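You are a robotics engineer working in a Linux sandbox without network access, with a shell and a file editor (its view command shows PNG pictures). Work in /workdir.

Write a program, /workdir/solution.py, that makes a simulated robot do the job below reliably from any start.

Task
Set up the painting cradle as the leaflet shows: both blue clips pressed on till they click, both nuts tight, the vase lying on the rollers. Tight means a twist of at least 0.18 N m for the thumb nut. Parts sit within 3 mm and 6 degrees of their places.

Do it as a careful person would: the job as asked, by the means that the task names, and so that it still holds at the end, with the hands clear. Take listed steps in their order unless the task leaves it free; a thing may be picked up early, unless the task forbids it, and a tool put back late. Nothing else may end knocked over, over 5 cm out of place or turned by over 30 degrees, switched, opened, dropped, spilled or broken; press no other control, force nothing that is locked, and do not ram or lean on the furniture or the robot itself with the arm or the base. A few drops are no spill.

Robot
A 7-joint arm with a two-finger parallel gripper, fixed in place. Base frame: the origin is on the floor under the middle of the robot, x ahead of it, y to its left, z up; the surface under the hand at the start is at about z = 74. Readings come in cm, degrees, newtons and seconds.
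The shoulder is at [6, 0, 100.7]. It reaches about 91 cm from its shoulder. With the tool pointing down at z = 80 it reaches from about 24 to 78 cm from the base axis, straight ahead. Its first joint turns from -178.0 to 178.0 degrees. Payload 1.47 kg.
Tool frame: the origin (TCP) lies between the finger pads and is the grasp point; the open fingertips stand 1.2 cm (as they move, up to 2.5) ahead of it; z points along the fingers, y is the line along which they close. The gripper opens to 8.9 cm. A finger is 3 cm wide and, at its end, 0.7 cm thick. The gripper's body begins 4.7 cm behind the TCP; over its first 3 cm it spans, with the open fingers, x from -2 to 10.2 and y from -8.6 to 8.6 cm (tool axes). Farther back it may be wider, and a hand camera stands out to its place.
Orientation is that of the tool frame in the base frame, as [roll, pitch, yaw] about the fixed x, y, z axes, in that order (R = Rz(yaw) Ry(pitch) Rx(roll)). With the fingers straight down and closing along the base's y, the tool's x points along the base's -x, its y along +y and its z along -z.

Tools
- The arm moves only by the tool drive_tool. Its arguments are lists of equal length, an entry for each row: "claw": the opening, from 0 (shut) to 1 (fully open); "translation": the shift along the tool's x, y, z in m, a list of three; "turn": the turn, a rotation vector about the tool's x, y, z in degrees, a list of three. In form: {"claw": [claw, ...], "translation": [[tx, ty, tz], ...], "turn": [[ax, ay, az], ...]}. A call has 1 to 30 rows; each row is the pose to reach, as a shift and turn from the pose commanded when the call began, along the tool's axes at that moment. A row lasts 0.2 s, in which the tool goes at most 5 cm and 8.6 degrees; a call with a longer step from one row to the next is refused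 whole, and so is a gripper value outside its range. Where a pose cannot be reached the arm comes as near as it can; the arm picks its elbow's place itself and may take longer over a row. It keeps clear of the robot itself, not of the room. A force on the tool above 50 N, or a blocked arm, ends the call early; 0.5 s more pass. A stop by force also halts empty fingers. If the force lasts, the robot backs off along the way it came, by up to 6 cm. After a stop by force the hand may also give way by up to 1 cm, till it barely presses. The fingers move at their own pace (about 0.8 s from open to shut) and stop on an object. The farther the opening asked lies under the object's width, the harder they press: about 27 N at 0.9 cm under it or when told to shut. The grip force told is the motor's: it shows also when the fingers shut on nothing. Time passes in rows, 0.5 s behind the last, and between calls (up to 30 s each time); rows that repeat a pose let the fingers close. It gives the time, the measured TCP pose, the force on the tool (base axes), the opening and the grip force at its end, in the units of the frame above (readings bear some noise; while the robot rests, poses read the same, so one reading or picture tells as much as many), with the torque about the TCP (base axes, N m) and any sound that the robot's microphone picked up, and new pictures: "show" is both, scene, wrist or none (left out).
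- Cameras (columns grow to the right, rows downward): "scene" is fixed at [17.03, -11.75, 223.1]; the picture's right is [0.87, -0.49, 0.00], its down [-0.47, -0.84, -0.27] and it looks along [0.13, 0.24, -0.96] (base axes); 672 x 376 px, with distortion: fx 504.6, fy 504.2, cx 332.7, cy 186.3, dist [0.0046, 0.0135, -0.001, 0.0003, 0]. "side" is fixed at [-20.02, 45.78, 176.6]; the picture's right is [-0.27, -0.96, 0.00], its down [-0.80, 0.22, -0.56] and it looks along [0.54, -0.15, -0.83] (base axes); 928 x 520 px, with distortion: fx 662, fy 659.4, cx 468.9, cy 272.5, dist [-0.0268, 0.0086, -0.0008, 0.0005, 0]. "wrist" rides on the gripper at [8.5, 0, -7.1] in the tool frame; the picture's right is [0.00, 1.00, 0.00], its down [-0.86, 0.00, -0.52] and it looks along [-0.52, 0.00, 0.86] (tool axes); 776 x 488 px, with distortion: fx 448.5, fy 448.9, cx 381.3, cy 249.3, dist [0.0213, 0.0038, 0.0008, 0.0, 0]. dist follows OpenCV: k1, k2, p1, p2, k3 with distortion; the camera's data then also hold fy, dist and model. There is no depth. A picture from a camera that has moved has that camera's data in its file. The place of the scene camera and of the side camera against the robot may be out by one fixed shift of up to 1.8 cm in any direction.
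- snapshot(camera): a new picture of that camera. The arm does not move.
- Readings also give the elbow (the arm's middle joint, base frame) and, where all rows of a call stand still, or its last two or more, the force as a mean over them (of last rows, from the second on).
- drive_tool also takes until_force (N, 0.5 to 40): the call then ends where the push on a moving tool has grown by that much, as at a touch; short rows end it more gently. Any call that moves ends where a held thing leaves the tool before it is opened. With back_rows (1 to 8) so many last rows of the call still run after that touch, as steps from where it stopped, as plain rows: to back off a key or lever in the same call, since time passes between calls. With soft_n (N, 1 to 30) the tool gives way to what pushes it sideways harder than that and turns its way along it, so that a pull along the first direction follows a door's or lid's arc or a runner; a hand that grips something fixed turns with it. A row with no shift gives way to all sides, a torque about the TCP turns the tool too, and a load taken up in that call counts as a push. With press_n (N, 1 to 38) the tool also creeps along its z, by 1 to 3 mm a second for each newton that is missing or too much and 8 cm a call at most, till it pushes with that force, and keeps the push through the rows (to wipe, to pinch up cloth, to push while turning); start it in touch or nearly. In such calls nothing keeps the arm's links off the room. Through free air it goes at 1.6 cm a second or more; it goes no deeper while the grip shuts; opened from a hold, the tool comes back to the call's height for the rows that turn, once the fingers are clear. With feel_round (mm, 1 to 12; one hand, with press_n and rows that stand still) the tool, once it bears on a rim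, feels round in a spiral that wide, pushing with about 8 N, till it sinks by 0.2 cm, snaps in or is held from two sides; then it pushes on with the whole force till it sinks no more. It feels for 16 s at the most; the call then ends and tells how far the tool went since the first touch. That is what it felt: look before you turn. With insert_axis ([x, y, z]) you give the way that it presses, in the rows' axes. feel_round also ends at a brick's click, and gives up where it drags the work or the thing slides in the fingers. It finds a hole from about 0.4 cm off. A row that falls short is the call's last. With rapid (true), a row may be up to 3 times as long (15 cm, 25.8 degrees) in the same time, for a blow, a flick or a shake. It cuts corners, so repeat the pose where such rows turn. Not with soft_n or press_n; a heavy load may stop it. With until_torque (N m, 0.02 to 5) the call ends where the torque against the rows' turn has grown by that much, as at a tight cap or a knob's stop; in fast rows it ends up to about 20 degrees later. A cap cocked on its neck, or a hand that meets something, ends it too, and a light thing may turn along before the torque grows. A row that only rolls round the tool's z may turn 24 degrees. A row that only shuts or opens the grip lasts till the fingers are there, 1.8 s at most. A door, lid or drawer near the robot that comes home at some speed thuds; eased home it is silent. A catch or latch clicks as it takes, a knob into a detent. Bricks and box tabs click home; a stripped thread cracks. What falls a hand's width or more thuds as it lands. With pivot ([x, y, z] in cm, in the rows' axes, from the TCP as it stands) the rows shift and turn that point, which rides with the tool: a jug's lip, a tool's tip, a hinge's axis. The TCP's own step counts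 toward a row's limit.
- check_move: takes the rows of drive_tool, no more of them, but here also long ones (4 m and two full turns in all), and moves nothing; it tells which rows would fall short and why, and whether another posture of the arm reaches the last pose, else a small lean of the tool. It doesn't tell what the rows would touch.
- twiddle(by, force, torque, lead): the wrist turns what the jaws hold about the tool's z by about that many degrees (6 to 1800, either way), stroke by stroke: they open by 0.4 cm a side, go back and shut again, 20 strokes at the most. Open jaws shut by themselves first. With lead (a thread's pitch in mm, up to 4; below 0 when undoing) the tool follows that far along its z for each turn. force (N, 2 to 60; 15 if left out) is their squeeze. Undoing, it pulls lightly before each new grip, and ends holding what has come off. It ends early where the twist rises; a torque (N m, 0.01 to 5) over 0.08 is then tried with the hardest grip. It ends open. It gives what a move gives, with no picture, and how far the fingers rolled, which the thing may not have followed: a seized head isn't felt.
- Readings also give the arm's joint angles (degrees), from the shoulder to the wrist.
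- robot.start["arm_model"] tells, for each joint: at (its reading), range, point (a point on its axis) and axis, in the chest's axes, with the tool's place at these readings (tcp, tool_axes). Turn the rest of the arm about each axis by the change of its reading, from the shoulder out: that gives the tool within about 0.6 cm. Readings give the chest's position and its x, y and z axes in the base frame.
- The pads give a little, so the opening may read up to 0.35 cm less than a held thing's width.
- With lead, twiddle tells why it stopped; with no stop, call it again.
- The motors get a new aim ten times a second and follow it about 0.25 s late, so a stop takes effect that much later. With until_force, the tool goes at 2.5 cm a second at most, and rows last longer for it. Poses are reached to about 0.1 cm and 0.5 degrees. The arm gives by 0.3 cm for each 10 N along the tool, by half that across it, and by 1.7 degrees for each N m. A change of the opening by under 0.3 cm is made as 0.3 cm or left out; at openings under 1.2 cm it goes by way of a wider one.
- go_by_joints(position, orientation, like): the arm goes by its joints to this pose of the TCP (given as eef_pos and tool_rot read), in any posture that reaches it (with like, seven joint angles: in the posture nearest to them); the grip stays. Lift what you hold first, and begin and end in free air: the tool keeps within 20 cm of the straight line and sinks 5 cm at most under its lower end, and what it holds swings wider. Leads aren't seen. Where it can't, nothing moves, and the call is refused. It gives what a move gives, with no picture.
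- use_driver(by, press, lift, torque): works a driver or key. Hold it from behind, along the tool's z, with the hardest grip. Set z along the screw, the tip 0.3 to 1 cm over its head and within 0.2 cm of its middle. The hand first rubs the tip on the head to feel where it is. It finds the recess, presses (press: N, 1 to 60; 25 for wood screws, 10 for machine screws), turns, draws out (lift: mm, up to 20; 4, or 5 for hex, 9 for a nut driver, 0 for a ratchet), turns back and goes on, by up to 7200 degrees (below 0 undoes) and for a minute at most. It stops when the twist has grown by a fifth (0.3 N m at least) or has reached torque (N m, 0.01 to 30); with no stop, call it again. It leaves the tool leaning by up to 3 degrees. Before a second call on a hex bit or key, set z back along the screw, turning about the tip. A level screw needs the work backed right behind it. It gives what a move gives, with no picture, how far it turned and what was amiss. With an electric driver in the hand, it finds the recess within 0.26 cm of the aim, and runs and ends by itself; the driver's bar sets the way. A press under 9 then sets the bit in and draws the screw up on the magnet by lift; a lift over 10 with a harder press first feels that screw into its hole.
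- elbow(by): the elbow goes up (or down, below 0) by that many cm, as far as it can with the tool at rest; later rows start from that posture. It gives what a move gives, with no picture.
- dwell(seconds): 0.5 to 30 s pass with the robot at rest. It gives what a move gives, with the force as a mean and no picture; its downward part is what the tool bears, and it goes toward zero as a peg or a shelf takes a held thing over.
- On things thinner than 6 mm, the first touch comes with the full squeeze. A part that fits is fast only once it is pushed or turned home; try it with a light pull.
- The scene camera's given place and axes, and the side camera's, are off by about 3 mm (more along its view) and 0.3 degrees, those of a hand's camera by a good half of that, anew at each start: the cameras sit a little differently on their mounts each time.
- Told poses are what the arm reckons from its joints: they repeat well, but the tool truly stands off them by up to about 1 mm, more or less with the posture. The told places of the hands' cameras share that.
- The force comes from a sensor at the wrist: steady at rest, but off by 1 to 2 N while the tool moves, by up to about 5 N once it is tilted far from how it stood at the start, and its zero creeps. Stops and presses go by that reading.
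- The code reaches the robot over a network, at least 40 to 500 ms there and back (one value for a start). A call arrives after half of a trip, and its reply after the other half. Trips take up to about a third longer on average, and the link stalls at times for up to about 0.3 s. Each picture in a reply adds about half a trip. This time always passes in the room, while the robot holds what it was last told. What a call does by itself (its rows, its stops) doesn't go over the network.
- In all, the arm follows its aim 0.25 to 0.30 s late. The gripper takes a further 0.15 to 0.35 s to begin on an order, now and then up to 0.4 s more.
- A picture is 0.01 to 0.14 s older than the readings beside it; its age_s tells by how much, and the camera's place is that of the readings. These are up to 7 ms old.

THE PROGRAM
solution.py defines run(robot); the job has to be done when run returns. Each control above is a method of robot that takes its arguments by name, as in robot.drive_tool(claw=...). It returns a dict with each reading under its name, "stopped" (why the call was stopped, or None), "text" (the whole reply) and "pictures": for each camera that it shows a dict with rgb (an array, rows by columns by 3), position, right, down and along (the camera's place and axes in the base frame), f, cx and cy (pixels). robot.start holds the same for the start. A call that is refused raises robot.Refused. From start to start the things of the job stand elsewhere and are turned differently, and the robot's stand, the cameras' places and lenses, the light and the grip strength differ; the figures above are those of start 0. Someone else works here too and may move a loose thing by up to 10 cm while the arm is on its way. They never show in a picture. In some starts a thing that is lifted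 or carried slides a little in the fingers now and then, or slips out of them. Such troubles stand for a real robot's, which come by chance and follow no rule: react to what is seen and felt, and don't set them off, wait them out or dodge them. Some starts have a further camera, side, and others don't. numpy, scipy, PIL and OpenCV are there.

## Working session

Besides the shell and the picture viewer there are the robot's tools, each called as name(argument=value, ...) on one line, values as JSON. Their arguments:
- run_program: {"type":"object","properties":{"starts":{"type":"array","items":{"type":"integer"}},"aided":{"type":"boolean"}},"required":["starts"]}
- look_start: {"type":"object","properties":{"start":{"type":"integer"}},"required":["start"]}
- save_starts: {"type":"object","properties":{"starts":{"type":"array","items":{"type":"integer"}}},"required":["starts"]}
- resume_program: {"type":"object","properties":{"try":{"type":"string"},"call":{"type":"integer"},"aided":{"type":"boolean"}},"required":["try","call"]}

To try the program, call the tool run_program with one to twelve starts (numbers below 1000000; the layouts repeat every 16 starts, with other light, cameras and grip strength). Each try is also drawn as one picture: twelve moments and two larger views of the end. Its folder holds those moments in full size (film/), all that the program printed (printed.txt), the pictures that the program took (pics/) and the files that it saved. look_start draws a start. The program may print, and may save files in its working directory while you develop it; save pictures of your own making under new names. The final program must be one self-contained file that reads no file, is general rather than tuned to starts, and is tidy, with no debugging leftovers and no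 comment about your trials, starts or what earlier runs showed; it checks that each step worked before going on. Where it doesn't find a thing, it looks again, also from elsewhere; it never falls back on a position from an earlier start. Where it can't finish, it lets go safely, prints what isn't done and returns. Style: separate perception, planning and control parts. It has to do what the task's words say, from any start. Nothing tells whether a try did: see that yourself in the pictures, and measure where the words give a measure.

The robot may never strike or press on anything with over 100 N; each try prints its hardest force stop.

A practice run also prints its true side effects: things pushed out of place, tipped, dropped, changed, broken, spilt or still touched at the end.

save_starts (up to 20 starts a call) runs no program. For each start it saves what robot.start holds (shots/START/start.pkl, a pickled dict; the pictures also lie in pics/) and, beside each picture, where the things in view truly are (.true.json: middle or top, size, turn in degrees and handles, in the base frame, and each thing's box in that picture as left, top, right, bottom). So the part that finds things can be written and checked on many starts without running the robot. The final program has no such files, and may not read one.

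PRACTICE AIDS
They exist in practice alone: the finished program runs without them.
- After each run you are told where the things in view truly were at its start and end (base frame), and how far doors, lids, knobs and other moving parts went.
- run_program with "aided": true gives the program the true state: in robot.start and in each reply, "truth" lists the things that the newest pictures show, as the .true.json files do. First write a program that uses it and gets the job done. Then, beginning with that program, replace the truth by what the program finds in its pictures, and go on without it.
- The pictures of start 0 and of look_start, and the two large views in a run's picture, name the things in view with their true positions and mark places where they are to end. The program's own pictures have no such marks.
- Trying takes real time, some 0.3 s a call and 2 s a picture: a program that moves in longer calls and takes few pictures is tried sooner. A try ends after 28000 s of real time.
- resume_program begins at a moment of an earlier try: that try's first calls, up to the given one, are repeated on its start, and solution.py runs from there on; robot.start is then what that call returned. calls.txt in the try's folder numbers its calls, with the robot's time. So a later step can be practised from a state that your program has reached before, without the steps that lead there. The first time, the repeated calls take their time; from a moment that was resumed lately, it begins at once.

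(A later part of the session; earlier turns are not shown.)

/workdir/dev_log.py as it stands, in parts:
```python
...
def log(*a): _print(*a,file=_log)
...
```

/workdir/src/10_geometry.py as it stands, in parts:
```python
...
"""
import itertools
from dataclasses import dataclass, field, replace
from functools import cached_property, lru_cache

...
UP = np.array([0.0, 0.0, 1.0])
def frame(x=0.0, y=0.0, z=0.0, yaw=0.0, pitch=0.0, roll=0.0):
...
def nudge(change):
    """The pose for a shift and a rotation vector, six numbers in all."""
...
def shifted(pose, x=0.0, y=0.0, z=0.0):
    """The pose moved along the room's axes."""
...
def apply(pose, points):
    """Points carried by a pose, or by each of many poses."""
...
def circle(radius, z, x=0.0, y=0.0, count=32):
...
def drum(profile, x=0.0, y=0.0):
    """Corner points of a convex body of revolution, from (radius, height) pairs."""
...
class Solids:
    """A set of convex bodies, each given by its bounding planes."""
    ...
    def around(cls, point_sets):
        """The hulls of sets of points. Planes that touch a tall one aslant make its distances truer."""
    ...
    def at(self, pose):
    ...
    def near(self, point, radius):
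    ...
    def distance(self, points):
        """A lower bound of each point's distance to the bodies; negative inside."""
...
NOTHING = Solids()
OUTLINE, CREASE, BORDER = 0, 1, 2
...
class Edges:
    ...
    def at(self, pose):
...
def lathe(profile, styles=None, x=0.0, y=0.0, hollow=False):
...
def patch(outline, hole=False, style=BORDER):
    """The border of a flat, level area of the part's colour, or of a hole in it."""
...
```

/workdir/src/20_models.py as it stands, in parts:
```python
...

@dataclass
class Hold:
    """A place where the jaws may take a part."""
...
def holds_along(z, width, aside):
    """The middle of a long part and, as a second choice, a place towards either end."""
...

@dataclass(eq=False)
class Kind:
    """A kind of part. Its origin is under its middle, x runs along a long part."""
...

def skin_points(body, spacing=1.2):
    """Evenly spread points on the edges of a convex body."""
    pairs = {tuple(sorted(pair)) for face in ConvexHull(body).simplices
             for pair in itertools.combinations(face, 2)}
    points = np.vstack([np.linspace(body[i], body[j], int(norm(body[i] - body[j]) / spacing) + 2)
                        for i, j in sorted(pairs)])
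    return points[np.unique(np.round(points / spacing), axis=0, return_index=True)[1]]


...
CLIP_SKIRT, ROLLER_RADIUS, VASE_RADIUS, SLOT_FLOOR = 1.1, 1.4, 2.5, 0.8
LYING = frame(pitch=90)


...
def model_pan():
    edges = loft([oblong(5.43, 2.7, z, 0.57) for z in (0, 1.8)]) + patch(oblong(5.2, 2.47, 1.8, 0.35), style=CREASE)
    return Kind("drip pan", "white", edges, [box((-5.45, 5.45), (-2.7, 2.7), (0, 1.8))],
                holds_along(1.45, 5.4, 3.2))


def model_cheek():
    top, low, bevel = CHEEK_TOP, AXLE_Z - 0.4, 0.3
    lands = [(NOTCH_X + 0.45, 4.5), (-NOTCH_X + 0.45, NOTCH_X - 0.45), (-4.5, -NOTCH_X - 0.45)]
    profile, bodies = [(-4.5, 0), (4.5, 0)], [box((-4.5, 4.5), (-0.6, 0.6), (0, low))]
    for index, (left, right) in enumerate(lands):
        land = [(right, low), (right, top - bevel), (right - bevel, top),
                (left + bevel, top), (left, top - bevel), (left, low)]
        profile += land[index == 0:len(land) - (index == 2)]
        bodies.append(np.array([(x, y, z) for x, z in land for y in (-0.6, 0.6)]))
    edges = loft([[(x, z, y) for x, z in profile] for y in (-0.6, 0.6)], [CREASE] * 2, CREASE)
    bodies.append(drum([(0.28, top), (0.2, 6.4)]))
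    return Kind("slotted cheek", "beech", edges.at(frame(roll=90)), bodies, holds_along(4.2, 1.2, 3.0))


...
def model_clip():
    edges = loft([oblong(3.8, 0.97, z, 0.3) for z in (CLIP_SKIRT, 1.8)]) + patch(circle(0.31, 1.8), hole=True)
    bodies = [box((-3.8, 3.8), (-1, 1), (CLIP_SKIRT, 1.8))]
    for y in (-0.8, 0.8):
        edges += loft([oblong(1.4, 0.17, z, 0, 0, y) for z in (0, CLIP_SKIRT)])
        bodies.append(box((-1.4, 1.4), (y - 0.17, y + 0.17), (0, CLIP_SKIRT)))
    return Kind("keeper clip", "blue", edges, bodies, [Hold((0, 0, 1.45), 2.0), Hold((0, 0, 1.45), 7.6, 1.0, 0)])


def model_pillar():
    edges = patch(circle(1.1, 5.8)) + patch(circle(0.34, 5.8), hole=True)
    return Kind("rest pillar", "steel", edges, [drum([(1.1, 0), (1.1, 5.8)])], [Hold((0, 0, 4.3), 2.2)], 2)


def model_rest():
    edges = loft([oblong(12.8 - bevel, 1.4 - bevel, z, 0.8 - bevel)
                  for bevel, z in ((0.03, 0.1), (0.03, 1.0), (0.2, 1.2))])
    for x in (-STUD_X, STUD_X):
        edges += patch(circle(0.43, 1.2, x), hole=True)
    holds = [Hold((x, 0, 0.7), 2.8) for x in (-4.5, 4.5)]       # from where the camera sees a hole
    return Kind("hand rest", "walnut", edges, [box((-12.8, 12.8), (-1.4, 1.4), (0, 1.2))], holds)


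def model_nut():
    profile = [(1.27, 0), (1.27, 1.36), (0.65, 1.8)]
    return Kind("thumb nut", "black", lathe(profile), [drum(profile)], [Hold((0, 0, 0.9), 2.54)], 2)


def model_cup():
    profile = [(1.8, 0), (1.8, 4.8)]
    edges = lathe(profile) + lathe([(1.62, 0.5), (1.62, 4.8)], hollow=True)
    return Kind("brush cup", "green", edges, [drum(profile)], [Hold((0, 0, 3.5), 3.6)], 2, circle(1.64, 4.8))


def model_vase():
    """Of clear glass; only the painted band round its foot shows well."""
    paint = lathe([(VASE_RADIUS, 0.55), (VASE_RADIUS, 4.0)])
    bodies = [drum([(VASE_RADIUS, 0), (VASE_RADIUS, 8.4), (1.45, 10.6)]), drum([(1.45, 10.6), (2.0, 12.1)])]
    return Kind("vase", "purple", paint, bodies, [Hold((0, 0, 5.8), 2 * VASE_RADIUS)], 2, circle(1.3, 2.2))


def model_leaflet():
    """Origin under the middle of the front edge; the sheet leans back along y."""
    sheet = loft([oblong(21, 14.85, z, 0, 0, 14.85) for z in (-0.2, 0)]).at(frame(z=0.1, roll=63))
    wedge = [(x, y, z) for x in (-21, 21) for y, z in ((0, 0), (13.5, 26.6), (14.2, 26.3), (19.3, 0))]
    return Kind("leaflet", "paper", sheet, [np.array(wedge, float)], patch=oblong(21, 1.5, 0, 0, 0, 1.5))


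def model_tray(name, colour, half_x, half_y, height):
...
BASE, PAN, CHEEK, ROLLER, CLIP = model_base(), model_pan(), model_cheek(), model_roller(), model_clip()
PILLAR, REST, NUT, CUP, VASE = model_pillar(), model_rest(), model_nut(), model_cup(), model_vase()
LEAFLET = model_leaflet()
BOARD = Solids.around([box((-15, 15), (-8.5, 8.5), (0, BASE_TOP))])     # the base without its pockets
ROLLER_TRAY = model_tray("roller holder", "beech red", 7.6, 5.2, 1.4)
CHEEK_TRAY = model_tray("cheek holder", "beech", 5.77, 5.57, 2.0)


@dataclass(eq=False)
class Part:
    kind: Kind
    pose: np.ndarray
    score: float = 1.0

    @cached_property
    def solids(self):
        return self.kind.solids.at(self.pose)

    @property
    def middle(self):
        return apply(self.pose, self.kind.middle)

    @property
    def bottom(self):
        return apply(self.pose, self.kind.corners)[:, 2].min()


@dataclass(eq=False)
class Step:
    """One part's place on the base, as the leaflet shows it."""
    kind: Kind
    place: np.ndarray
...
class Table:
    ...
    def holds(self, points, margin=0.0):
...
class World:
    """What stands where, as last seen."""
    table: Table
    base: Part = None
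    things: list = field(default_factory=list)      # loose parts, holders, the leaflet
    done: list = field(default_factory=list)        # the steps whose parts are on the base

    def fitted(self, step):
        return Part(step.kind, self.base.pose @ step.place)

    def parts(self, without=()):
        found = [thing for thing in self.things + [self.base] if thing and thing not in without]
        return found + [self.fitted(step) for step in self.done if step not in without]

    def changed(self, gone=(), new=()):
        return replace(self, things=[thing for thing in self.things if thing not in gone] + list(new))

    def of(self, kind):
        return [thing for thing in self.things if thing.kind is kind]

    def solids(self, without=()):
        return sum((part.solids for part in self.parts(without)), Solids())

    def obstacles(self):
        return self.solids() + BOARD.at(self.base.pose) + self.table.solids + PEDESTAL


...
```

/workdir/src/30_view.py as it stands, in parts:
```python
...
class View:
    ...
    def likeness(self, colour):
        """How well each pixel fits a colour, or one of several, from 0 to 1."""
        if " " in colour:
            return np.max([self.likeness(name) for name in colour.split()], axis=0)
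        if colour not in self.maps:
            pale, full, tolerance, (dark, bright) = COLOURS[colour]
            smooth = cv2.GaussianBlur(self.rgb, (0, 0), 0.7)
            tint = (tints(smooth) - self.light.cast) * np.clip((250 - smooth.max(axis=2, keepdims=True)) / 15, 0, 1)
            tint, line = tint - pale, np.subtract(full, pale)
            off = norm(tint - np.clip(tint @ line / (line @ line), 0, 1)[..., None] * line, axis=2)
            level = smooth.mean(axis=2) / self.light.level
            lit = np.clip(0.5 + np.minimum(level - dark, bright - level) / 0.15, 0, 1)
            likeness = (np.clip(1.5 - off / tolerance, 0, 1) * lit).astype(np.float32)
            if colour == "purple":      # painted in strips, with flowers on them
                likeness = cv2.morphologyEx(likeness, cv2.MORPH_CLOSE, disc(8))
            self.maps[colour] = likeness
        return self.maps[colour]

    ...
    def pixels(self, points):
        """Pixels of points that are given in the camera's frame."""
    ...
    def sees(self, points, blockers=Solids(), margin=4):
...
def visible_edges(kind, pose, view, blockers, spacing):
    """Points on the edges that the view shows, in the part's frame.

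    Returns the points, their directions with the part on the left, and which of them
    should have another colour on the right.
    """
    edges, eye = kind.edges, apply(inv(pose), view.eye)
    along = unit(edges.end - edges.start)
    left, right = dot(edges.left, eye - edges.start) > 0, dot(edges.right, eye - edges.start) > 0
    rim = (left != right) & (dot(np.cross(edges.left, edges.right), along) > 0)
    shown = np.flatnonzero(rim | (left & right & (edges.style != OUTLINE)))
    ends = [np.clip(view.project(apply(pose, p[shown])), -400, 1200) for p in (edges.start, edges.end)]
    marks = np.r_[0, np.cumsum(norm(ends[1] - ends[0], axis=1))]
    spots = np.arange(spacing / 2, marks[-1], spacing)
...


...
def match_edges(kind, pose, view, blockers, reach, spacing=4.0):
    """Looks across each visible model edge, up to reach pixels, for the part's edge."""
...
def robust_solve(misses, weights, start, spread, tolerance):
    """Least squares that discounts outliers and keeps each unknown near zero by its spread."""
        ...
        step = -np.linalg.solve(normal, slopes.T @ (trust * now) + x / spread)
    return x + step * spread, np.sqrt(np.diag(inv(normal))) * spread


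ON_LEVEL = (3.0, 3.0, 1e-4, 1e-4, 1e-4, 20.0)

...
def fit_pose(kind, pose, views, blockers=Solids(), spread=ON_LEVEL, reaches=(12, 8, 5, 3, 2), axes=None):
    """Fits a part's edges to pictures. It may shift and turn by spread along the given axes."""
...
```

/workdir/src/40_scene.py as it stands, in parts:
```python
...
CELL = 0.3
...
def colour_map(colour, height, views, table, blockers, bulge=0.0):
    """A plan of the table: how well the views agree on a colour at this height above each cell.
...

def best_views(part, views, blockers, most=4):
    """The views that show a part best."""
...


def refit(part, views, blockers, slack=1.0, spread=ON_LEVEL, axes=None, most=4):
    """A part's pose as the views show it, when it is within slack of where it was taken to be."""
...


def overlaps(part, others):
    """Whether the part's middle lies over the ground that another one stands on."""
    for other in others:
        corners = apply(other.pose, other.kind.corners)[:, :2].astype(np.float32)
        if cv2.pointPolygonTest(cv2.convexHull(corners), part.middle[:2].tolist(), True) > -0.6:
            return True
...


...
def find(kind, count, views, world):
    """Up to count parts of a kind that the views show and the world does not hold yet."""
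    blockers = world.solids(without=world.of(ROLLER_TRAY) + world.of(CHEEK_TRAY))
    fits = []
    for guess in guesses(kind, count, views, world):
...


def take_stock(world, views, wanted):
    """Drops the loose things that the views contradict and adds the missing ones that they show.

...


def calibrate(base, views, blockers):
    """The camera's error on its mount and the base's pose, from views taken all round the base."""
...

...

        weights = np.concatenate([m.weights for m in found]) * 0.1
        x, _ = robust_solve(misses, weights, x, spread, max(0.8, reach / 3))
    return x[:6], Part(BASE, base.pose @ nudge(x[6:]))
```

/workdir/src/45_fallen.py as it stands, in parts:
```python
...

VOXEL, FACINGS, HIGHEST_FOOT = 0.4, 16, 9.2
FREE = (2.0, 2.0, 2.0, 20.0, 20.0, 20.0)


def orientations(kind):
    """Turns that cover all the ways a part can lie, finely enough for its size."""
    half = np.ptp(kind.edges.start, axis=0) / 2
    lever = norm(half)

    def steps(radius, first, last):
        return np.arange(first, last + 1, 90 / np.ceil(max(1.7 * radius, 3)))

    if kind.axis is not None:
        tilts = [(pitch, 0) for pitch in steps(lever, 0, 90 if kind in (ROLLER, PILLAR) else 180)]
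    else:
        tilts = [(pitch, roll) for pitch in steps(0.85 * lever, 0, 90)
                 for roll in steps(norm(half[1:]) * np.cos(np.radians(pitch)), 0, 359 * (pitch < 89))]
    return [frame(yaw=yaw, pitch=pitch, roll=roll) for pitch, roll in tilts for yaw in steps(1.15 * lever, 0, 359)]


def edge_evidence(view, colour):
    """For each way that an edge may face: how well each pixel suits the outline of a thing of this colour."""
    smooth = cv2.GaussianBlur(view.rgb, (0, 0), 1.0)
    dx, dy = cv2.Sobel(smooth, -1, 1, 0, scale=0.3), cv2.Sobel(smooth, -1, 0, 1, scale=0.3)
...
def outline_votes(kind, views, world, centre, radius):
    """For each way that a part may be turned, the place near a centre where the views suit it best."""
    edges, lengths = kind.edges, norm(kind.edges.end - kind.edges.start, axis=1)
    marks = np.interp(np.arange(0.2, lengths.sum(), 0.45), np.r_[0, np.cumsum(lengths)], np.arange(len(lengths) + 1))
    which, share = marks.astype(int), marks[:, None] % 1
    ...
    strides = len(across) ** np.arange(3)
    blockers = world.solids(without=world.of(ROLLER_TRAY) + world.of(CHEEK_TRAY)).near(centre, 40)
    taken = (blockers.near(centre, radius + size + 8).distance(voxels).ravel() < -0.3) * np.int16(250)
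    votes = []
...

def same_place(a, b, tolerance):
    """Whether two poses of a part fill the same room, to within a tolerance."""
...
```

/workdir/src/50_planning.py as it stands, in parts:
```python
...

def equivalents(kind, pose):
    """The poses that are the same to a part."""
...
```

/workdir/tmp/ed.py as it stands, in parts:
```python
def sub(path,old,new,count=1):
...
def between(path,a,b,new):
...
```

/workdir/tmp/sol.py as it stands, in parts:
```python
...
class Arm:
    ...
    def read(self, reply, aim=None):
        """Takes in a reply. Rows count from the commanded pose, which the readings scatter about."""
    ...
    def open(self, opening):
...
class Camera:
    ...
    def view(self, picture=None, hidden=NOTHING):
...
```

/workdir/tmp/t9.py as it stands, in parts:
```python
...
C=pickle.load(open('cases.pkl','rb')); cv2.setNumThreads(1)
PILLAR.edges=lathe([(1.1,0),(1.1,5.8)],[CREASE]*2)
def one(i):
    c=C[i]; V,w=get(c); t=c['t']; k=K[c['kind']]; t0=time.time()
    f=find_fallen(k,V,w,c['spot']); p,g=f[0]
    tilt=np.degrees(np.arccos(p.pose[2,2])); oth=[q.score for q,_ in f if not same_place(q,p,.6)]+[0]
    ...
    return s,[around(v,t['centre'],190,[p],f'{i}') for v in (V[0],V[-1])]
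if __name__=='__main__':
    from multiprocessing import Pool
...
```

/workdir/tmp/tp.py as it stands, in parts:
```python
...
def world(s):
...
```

```bash
cd /workdir/tmp && export OMP_NUM_THREADS=1 OPENBLAS_NUM_THREADS=1 && python - <<'E'
from ed import *
# ---------------- models
between('20_models.py','@dataclass(eq=False)\nclass Kind','def skin_points','''AS_LAID_OUT, ON_END, ON_SIDE = frame(), frame(pitch=90), frame(roll=90)


@dataclass(eq=False)
class Kind:
    """A kind of part. Its origin is under its middle, x runs along a long part."""
    name: str
    colour: str
    edges: Edges
    bodies: list
    holds: list = ()
    axis: int = None            # the axis that it is round about
    patch: np.ndarray = None    # the corners of what shows of its colour, if not all its edges
    stances: list = (AS_LAID_OUT,)      # how it can be put on the table, the most useful way first
    tipped_edges: Edges = None  # what shows when it does not stand, if that is more

    def __post_init__(self):
        self.patch = self.edges.start if self.patch is None else self.patch
        self.tipped_edges = self.tipped_edges or self.edges
        self.solids = Solids.around(self.bodies)
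        self.corners = np.vstack(self.bodies)
        self.middle = (self.corners.min(axis=0) + self.corners.max(axis=0)) / 2
        self.skin = np.vstack([skin_points(body) for body in self.bodies])

    def resting(self, stance, spot, yaw):
        """The pose in which it rests in a stance with its middle over a spot."""
        pose = stance @ frame(*-self.middle)
        return frame(*spot, yaw) @ shifted(pose, z=-apply(pose, self.corners)[:, 2].min())


''')
sub('20_models.py','LYING = frame(pitch=90)\n','')
s=open('../src/20_models.py').read().replace('LYING','ON_END'); open('../src/20_models.py','w').write(s)
sub('20_models.py','holds_along(1.45, 5.4, 3.2))','holds_along(1.45, 5.4, 3.2) + [Hold((x, 0, 0.9), 5.4, 1.0) for x in (-3.6, 3.6)],\n                stances=(AS_LAID_OUT, ON_END))')
sub('20_models.py','''    return Kind("slotted cheek", "beech", edges.at(frame(roll=90)), bodies, holds_along(4.2, 1.2, 3.0))''',
'''    holds = holds_along(4.2, 1.2, 3.0) + [Hold((x, 0, top / 2), top, 1.0, 2) for x in (-3.4, 3.4)]
    return Kind("slotted cheek", "beech", edges.at(ON_SIDE), bodies, holds, stances=(AS_LAID_OUT, ON_END, ON_SIDE))''')
sub('20_models.py','''    return Kind("keeper clip", "blue", edges, bodies, [Hold((0, 0, 1.45), 2.0), Hold((0, 0, 1.45), 7.6, 1.0, 0)])''',
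'''    holds = holds_along(1.45, 2.0, 2.2) + [Hold((0, 0, z), 7.6, 1.0, 0) for z in (1.45, 1.2)]
    return Kind("keeper clip", "blue", edges, bodies, holds, stances=(AS_LAID_OUT, ON_SIDE))''')
between('20_models.py','def model_pillar','def model_rest','''def model_pillar():
    """Of bright steel; while it stands, its side mirrors the table and only the top shows well."""
    profile = [(1.1, 0), (1.1, 5.8)]
    top = patch(circle(1.1, 5.8)) + patch(circle(0.34, 5.8), hole=True)
    return Kind("rest pillar", "steel", top + top.at(frame(z=5.8, roll=180)), [drum(profile)], [Hold((0, 0, 4.3), 2.2)], 2,
                circle(1.1, 5.8), (AS_LAID_OUT, ON_END), lathe(profile, [CREASE] * 2))


''')
sub('20_models.py','[Hold((0, 0, 0.9), 2.54)], 2)','[Hold((0, 0, 0.9), 2.54)], 2,\n                stances=(AS_LAID_OUT, ON_END))')
sub('20_models.py','[Hold((0, 0, 3.5), 3.6)], 2, circle(1.64, 4.8))','[Hold((0, 0, 3.5), 3.6), Hold((0, 0, 1.5), 3.6, 2.0)], 2,\n                circle(1.64, 4.8), (AS_LAID_OUT, ON_END))')
between('20_models.py','def model_vase','def model_leaflet','''def model_vase():
    """The painted band round its foot, which shows well, and the clear glass, which shows faintly."""
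    paint = lathe([(VASE_RADIUS, 0.55), (VASE_RADIUS, 4.0)])
    profile = [(VASE_RADIUS, 0), (VASE_RADIUS, 8.4), (1.45, 10.6), (2.0, 12.1)]
    bodies = [drum(profile[:3]), drum(profile[2:])]
    vase = Kind("vase", "purple", paint, bodies, [Hold((0, 0, 5.8), 2 * VASE_RADIUS)], 2, circle(1.3, 2.2),
                (AS_LAID_OUT, ON_END))
    return vase, Kind("vase's glass", "any", lathe(profile), bodies, axis=2)


''')
sub('20_models.py','''PILLAR, REST, NUT, CUP, VASE = model_pillar(), model_rest(), model_nut(), model_cup(), model_vase()
LEAFLET = model_leaflet()
''','''PILLAR, REST, NUT, CUP, LEAFLET = model_pillar(), model_rest(), model_nut(), model_cup(), model_leaflet()
VASE, GLASS = model_vase()
''')
sub('20_models.py','''    @property
    def bottom(self):
        return apply(self.pose, self.kind.corners)[:, 2].min()
''','''    @property
    def corners(self):
        return apply(self.pose, self.kind.corners)

    def tilt_from(self, stance):
        """How far it is from resting in a stance; what makes no difference to its shape does not count."""
        ups = equivalents(self.kind, stance)[:, 2, :3]
        return np.degrees(np.arccos(np.clip(ups @ self.pose[2, :3], -1, 1).max()))

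    def miss(self, other):
        """How far it stands out of the room that another pose of it fills."""
        return other.solids.distance(self.corners).max()
''')
s=open('../src/50_planning.py').read(); eq=s[s.index('def equivalents'):s.index('TILTS = ')]; sub('50_planning.py',eq,'')
sub('20_models.py','@dataclass(eq=False)\nclass Part:',eq+'@dataclass(eq=False)\nclass Part:')
sub('20_models.py','''    done: list = field(default_factory=list)        # the steps whose parts are on the base
''','''    done: list = field(default_factory=list)        # the steps whose parts are on the base
    lost: list = field(default_factory=list)        # parts that have gone missing, where they were last
    failed: list = field(default_factory=list)      # tool poses at which something went wrong
''')
sub('20_models.py','''    def solids(self, without=()):
''','''    def missing(self):
        """The kinds of which something is not accounted for, once for each piece."""
        known = [part.kind for part in self.parts()]
        return [kind for kind, count in STOCK for _ in range(count - known.count(kind))]

    def lose(self, part):
        self.things.remove(part)
        self.lost.append(part)

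    def screens(self, without=()):
        """What may hide a part from a camera. The holders don't count: parts sit down in them."""
        return self.solids([*without, *self.of(ROLLER_TRAY), *self.of(CHEEK_TRAY)])

    def solids(self, without=()):
''')
sub('20_models.py','''CHEEK_TRAY = model_tray("cheek holder", "beech", 5.77, 5.57, 2.0)
''','''CHEEK_TRAY = model_tray("cheek holder", "beech", 5.77, 5.57, 2.0)
STOCK = [(CHEEK_TRAY, 1), (CHEEK, 2), (ROLLER_TRAY, 1), (ROLLER, 2), (REST, 1), (CUP, 1), (PAN, 1), (CLIP, 2),
         (VASE, 1), (NUT, 2), (PILLAR, 2)]
''')
# ---------------- view
sub('30_view.py','''        if " " in colour:''','''        if colour == "any":
            return np.full(self.rgb.shape[:2], 0.8, np.float32)
        if " " in colour:''')
sub('30_view.py',"edges, eye = kind.edges, apply(inv(pose), view.eye)","edges, eye = kind.edges if abs(pose[2, 2]) > 0.9 else kind.tipped_edges, apply(inv(pose), view.eye)")
sub('30_view.py','ON_LEVEL = (3.0, 3.0, 1e-4, 1e-4, 1e-4, 20.0)','''# How far a fit may shift and turn a part, along and about the room's axes.
ON_LEVEL = (3.0, 3.0, 1e-4, 1e-4, 1e-4, 20.0)
UNTURNED = (3.0, 3.0, 1e-4, 1e-4, 1e-4, 1e-4)
ANY_HEIGHT = (3.0, 3.0, 3.0, 1e-4, 1e-4, 20.0)
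FREE = (2.0, 2.0, 2.0, 10.0, 10.0, 10.0)''')
# ---------------- scene
between('40_scene.py','def refit(','def overlaps','''def refit(part, views, blockers, slack=1.0, spread=ON_LEVEL):
    """A part's pose as the views show it, when it is within slack of where it was taken to be."""
    views = best_views(part, views, blockers)
    if not views:
        return Part(part.kind, part.pose, 0.0)
    widest = np.clip(slack * views[0].focus[0] / norm(views[0].eye - part.middle), 5, 30)
    if part.kind.axis == 2 and abs(part.pose[2, 2]) > 0.99:
        spread = (*spread[:5], 1e-4)
    return fit_pose(part, views, blockers, spread, np.round(np.geomspace(widest, 2, 6)))


''')
sub('40_scene.py','blockers, most=4):','blockers, most=5):')
between('30_view.py','@dataclass\nclass Fit:',None,'''def fit_pose(part, views, blockers, spread, reaches):
    """Fits a part's edges to pictures, looking for them within ever fewer pixels."""
    axes, x = frame(*part.middle), np.zeros(6)
    local = inv(axes) @ part.pose
    for reach in reaches:
        found = [match_edges(part.kind, axes @ nudge(x) @ local, view, blockers, reach) for view in views]
        weights = np.concatenate([m.weights for m in found])
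        if len(weights) < 6:
            return Part(part.kind, part.pose, 0.0)

        def misses(change):
            return np.concatenate([m.misses(inv(m.view.pose) @ axes @ nudge(change) @ local) for m in found])

        x = robust_solve(misses, weights, x, spread, max(0.8, reach / 3))
    score = np.mean(np.minimum(weights / 0.25, 1) * (np.abs(misses(x)) < 1.5))
    return Part(part.kind, axes @ nudge(x) @ local, score, len(weights))


''')
sub('30_view.py',"    return x + step * spread, np.sqrt(np.diag(inv(normal))) * spread","    return x + step * spread")
sub('40_scene.py',"x, _ = robust_solve","x = robust_solve")
sub('20_models.py',"    score: float = 1.0\n","    score: float = 1.0      # the share of its visible edges that the pictures bore out\n    shown: int = 0          # how many points on those edges were in view\n")
sub('40_scene.py',"        corners = apply(other.pose, other.kind.corners)[:, :2].astype(np.float32)\n        if cv2.pointPolygonTest(cv2.convexHull(corners),","        outline = cv2.convexHull(other.corners[:, :2].astype(np.float32))\n        if cv2.pointPolygonTest(outline,")
sub('40_scene.py',"    blockers = world.solids(without=world.of(ROLLER_TRAY) + world.of(CHEEK_TRAY))\n    fits = []","    blockers, fits = world.screens(), []")
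between('40_scene.py','def take_stock','def calibrate','''def take_stock(world, views):
    """Adds the missing things that the views show as they are laid out."""
    for kind, count in Counter(world.missing()).items():
        world.things += find(kind, count, views, world)


def review(world, views):
    """Follows the things that the views show shifted a little, and notes those that are gone."""
    for thing in [thing for thing in world.things if thing.kind is not LEAFLET]:
        blockers = world.screens(without=[thing])
        points = apply(thing.pose, thing.kind.edges.start)
        if sum(view.sees(points, blockers).mean() > 0.7 for view in views) > 1:
            seen = refit(thing, views, blockers, 0.7)
            if seen.score > 0.7 * thing.score:
                world.things[world.things.index(thing)] = seen
            elif thing.kind.holds:
                world.lose(thing)


''')
sub('10_geometry.py',"import itertools\n","import itertools\nfrom collections import Counter\n")
# ---------------- fallen
sub('45_fallen.py',"FREE = (2.0, 2.0, 2.0, 20.0, 20.0, 20.0)\n","")
between('45_fallen.py','def orientations','def edge_evidence','''def orientations(kind):
    """Turns that cover the ways a part can lie, finely enough for its size."""
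    half = np.ptp(kind.tipped_edges.start, axis=0) / 2
    lever = norm(half)

    def steps(radius, last):
        return np.arange(0, last + 1, 90 / np.ceil(max(1.7 * radius, 3)))

    if kind.axis is not None:
        tilts = [(pitch, 0) for pitch in steps(lever, 90 if kind in (ROLLER, PILLAR) else 180)]
    elif kind is REST:
        tilts = itertools.product(steps(0.7 * lever, 35), (0, 30, -30, 60, -60, 90))
    else:
        tilts = [(pitch, roll) for pitch in steps(0.85 * lever, 90)
                 for roll in steps(norm(half[1:]) * np.cos(np.radians(pitch)), 359 * (pitch < 89))]
    return [frame(yaw=yaw, pitch=pitch, roll=roll) for pitch, roll in tilts for yaw in steps(1.15 * lever, 359)]


''')
sub('45_fallen.py',"    edges, lengths = kind.edges, norm(kind.edges.end - kind.edges.start, axis=1)\n","    edges = kind.tipped_edges\n    lengths = norm(edges.end - edges.start, axis=1)\n")
sub('45_fallen.py',"    blockers = world.solids(without=world.of(ROLLER_TRAY) + world.of(CHEEK_TRAY)).near(centre, 40)\n    taken = (blockers.near(","    taken = (world.screens().near(")
between('45_fallen.py','def same_place',None,'''def levelled(part, views, blockers):
    """The part set exactly into the stance that it nearly has, if it has one."""
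    for stance in part.kind.stances:
        if part.tilt_from(stance) < 4:
            ups = equivalents(part.kind, stance)[:, 2, :3] @ part.pose[:3, :3].T
            turn = np.degrees(np.cross(ups[ups[:, 2].argmax()], UP))
            pose = frame(*part.middle) @ nudge([0, 0, 0, *turn]) @ shifted(part.pose, *-part.middle)
            level = refit(Part(part.kind, pose), views, blockers, 0.3, ANY_HEIGHT)
            return level if level.score > part.score - 0.06 else part
    return part


def neck_right_way(vase, views, blockers):
    """The vase or its mirror image about the painted band, whichever the glass's outline bears out."""
    mirrored = Part(VASE, vase.pose @ frame(z=4.55, roll=180), vase.score, vase.shown)
    return max(vase, mirrored, key=lambda part: refit(Part(GLASS, part.pose), views, blockers, 0.2, [0.03] * 6).score)


def find_fallen(kind, views, world, centre, radius=10.0):
    """A part of this kind that lies near a centre, in whatever pose; or None."""
    votes = sorted(outline_votes(kind, views, world, centre, radius), key=lambda part: -part.score)
    tries = [next(part for part in votes if part.pose[2, 2] > 0.999)]
    for part in votes[:300]:
        if len(tries) < 14 and all(part.miss(other) > 0.8 or part.pose[2, :3] @ other.pose[2, :3] < 0 for other in tries):
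            tries.append(part)
    blockers, ground = world.screens(), world.obstacles()
    fits = [refit(tries[0], views, blockers, 0.7, ANY_HEIGHT)]
    fits += [refit(refit(part, views, blockers, 0.7, FREE), views, blockers, 0.3, FREE) for part in tries]
    if kind is VASE:
        fits = [neck_right_way(part, views, blockers) for part in fits]
    good = [part for part in fits if part.score > LEAST_FALLEN_SCORE
            and ground.distance(apply(part.pose, kind.skin)).min() < 0.5
            and blockers.distance(part.middle) > 0 and part.corners[:, 2].min() > world.table.z - 0.5]
    if not good:
        return None
    best = max(good, key=lambda part: part.score + 0.15 * np.log(part.shown) + 0.05 * (part.pose[2, 2] > 0.99))
    return levelled(best, views, blockers)


def colour_spots(kind, views, world):
    """Spots on the table where the views show a kind's colour; first those that nothing known explains."""
    cells, plan = colour_map(kind.colour, 1.5, views, world.table, world.solids(world.parts(world.of(LEAFLET))))
    known = world.solids() + BOARD.at(world.base.pose)
    twins = sum((part.solids for part in world.parts() if part.kind is kind), NOTHING)
    merit = cv2.GaussianBlur(plan * np.where(known.distance(cells) < 1, 0.4, 1), (0, 0), 0.9 / CELL)
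    merit *= world.table.holds(cells) & (twins.distance(cells) > 2)
    while merit.max() > 0.08:
        spot = cells[np.unravel_index(merit.argmax(), merit.shape)]
        merit[norm(cells - spot, axis=2) < 10] = 0
        yield spot


''')
sub('45_fallen.py',"VOXEL, FACINGS, HIGHEST_FOOT = 0.4, 16, 9.2\n","VOXEL, FACINGS, HIGHEST_FOOT = 0.4, 16, 9.2\nLEAST_FALLEN_SCORE = 0.55\n")
sub('/workdir/tmp/t9.py',"PILLAR.edges=lathe([(1.1,0),(1.1,5.8)],[CREASE]*2)\n","")
between('/workdir/tmp/t9.py',"    f=find_fallen","if __name__",'''    p=find_fallen(k,V,w,c['spot']); n=k.name.split()[-1]
    if p is None: return f'{i} {n} NONE',[]
    tilt=np.degrees(np.arccos(np.clip(p.pose[2,2],-1,1))); e=norm(p.middle-t['centre']); dt=time.time()-t0
    pickle.dump((k.name,p.pose,p.score),open(f'found/{i}.pkl','wb'))
    w.things.append(p); q=find_fallen(k,V,w,c['spot']) if k in (CHEEK,NUT,PILLAR,PAN) else None
    s=f"{i} {n} e{e:.2f} t{tilt:.0f}/{t['tilt']} s{p.score:.2f} {dt:.0f}s"+(f' FP{q.score:.2f}' if q else '')
    return s,[around(v,t['centre'],190,[p],f'{i}') for v in (V[0],V[-1])]
''')
E
mkdir -p found; cd ..; ./build.sh dev_log.py; cd tmp; time python t9.py 0 1 4 5 6 9 11 14 15 18 21 24 26 27 30 31 36 37 20 13 19 8
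```

```text
0 cheek e0.13 t74/76 s0.78 20s | 1 cup e0.11 t0/0 s0.81 6s | 4 cheek e0.09 t0/0 s0.73 22s | 5 pillar e0.13 t64/64 s0.73 6s | 6 nut e0.11 t0/0 s0.96 5s | 9 pan e0.12 t0/0 s0.89 24s | 11 rest e0.19 t0/0 s0.83 29s | 14 pillar e0.11 t90/90 s0.85 6s | 15 nut e0.11 t111/0 s0.63 5s | 18 cheek e0.18 t90/90 s0.77 24s | 21 nut e0.12 t0/0 s0.97 5s | 24 pan e0.16 t26/25 s0.79 26s | 26 rest e0.21 t7/0 s0.78 26s | 27 vase e0.23 t90/90 s0.66 8s | 30 pillar e0.13 t61/61 s0.71 5s | 31 nut e0.13 t0/0 s0.92 4s | 36 rest e0.19 t33/35 s0.91 24s | 37 vase e0.40 t90/90 s0.71 8s | 20 pillar NONE | 13 clip e0.10 t83/83 s0.84 9s | 19 clip e0.13 t27/27 s0.87 9s | 8 roller e0.15 t0/49 s0.97 8s
real	3m47.904s
user	7m29.736s
sys	0m1.657s
```

```bash
cd /workdir; ls; ls src tmp; wc -l src/*.py; cat build.sh
```

```text
build.sh
dev_drop.py
dev_log.py
dev_scatter.py
dev_survey.py
dev_x.py
pics
runs
shots
solution.py
src
start0
tmp
src:
10_geometry.py
20_models.py
30_view.py
40_scene.py
45_fallen.py
50_planning.py
60_control.py
70_job.py

tmp:
a.png
b.png
b1.png
b2.png
b3.png
c.png
cal.py
cal_006_start16.pkl
cal_006_start18.pkl
cal_006_start19.pkl
cal_006_start20.pkl
cal_007_start17.pkl
cal_007_start21.pkl
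cal_007_start22.pkl
cal_007_start24.pkl
cal_007_start25.pkl
cal_007_start26.pkl
cal_007_start27.pkl
cal_007_start29.pkl
cal_007_start30.pkl
cal_007_start31.pkl
cases.pkl
col.py
dcam7.npy
dd.py
dim.py
dv.py
ed.py
ev.sh
fk.py
found
geo.py
k.py
l0.png
l1.png
l2.png
ld.py
lg.sh
lib0.py
m0.png
m1.png
mkw.py
mont.py
ov.py
pairs.pkl
pairs.py
plot.py
sh.py
sol.py
t1.py
t10.py
t11.py
t2.py
t3.py
t4.py
t5.py
t6.py
t7.py
t8.py
t9.py
tp.py
tq.py
tr.py
tw.py
v.py
worlds.pkl
  230 src/10_geometry.py
  342 src/20_models.py
  229 src/30_view.py
  180 src/40_scene.py
  138 src/45_fallen.py
  360 src/50_planning.py
  105 src/60_control.py
  268 src/70_job.py
 1852 total
#!/bin/bash
# usage: build.sh [dev files...]
cd /workdir; cat src/*.py > tmp/sol.py; cat tmp/sol.py "$@" > solution.py
```

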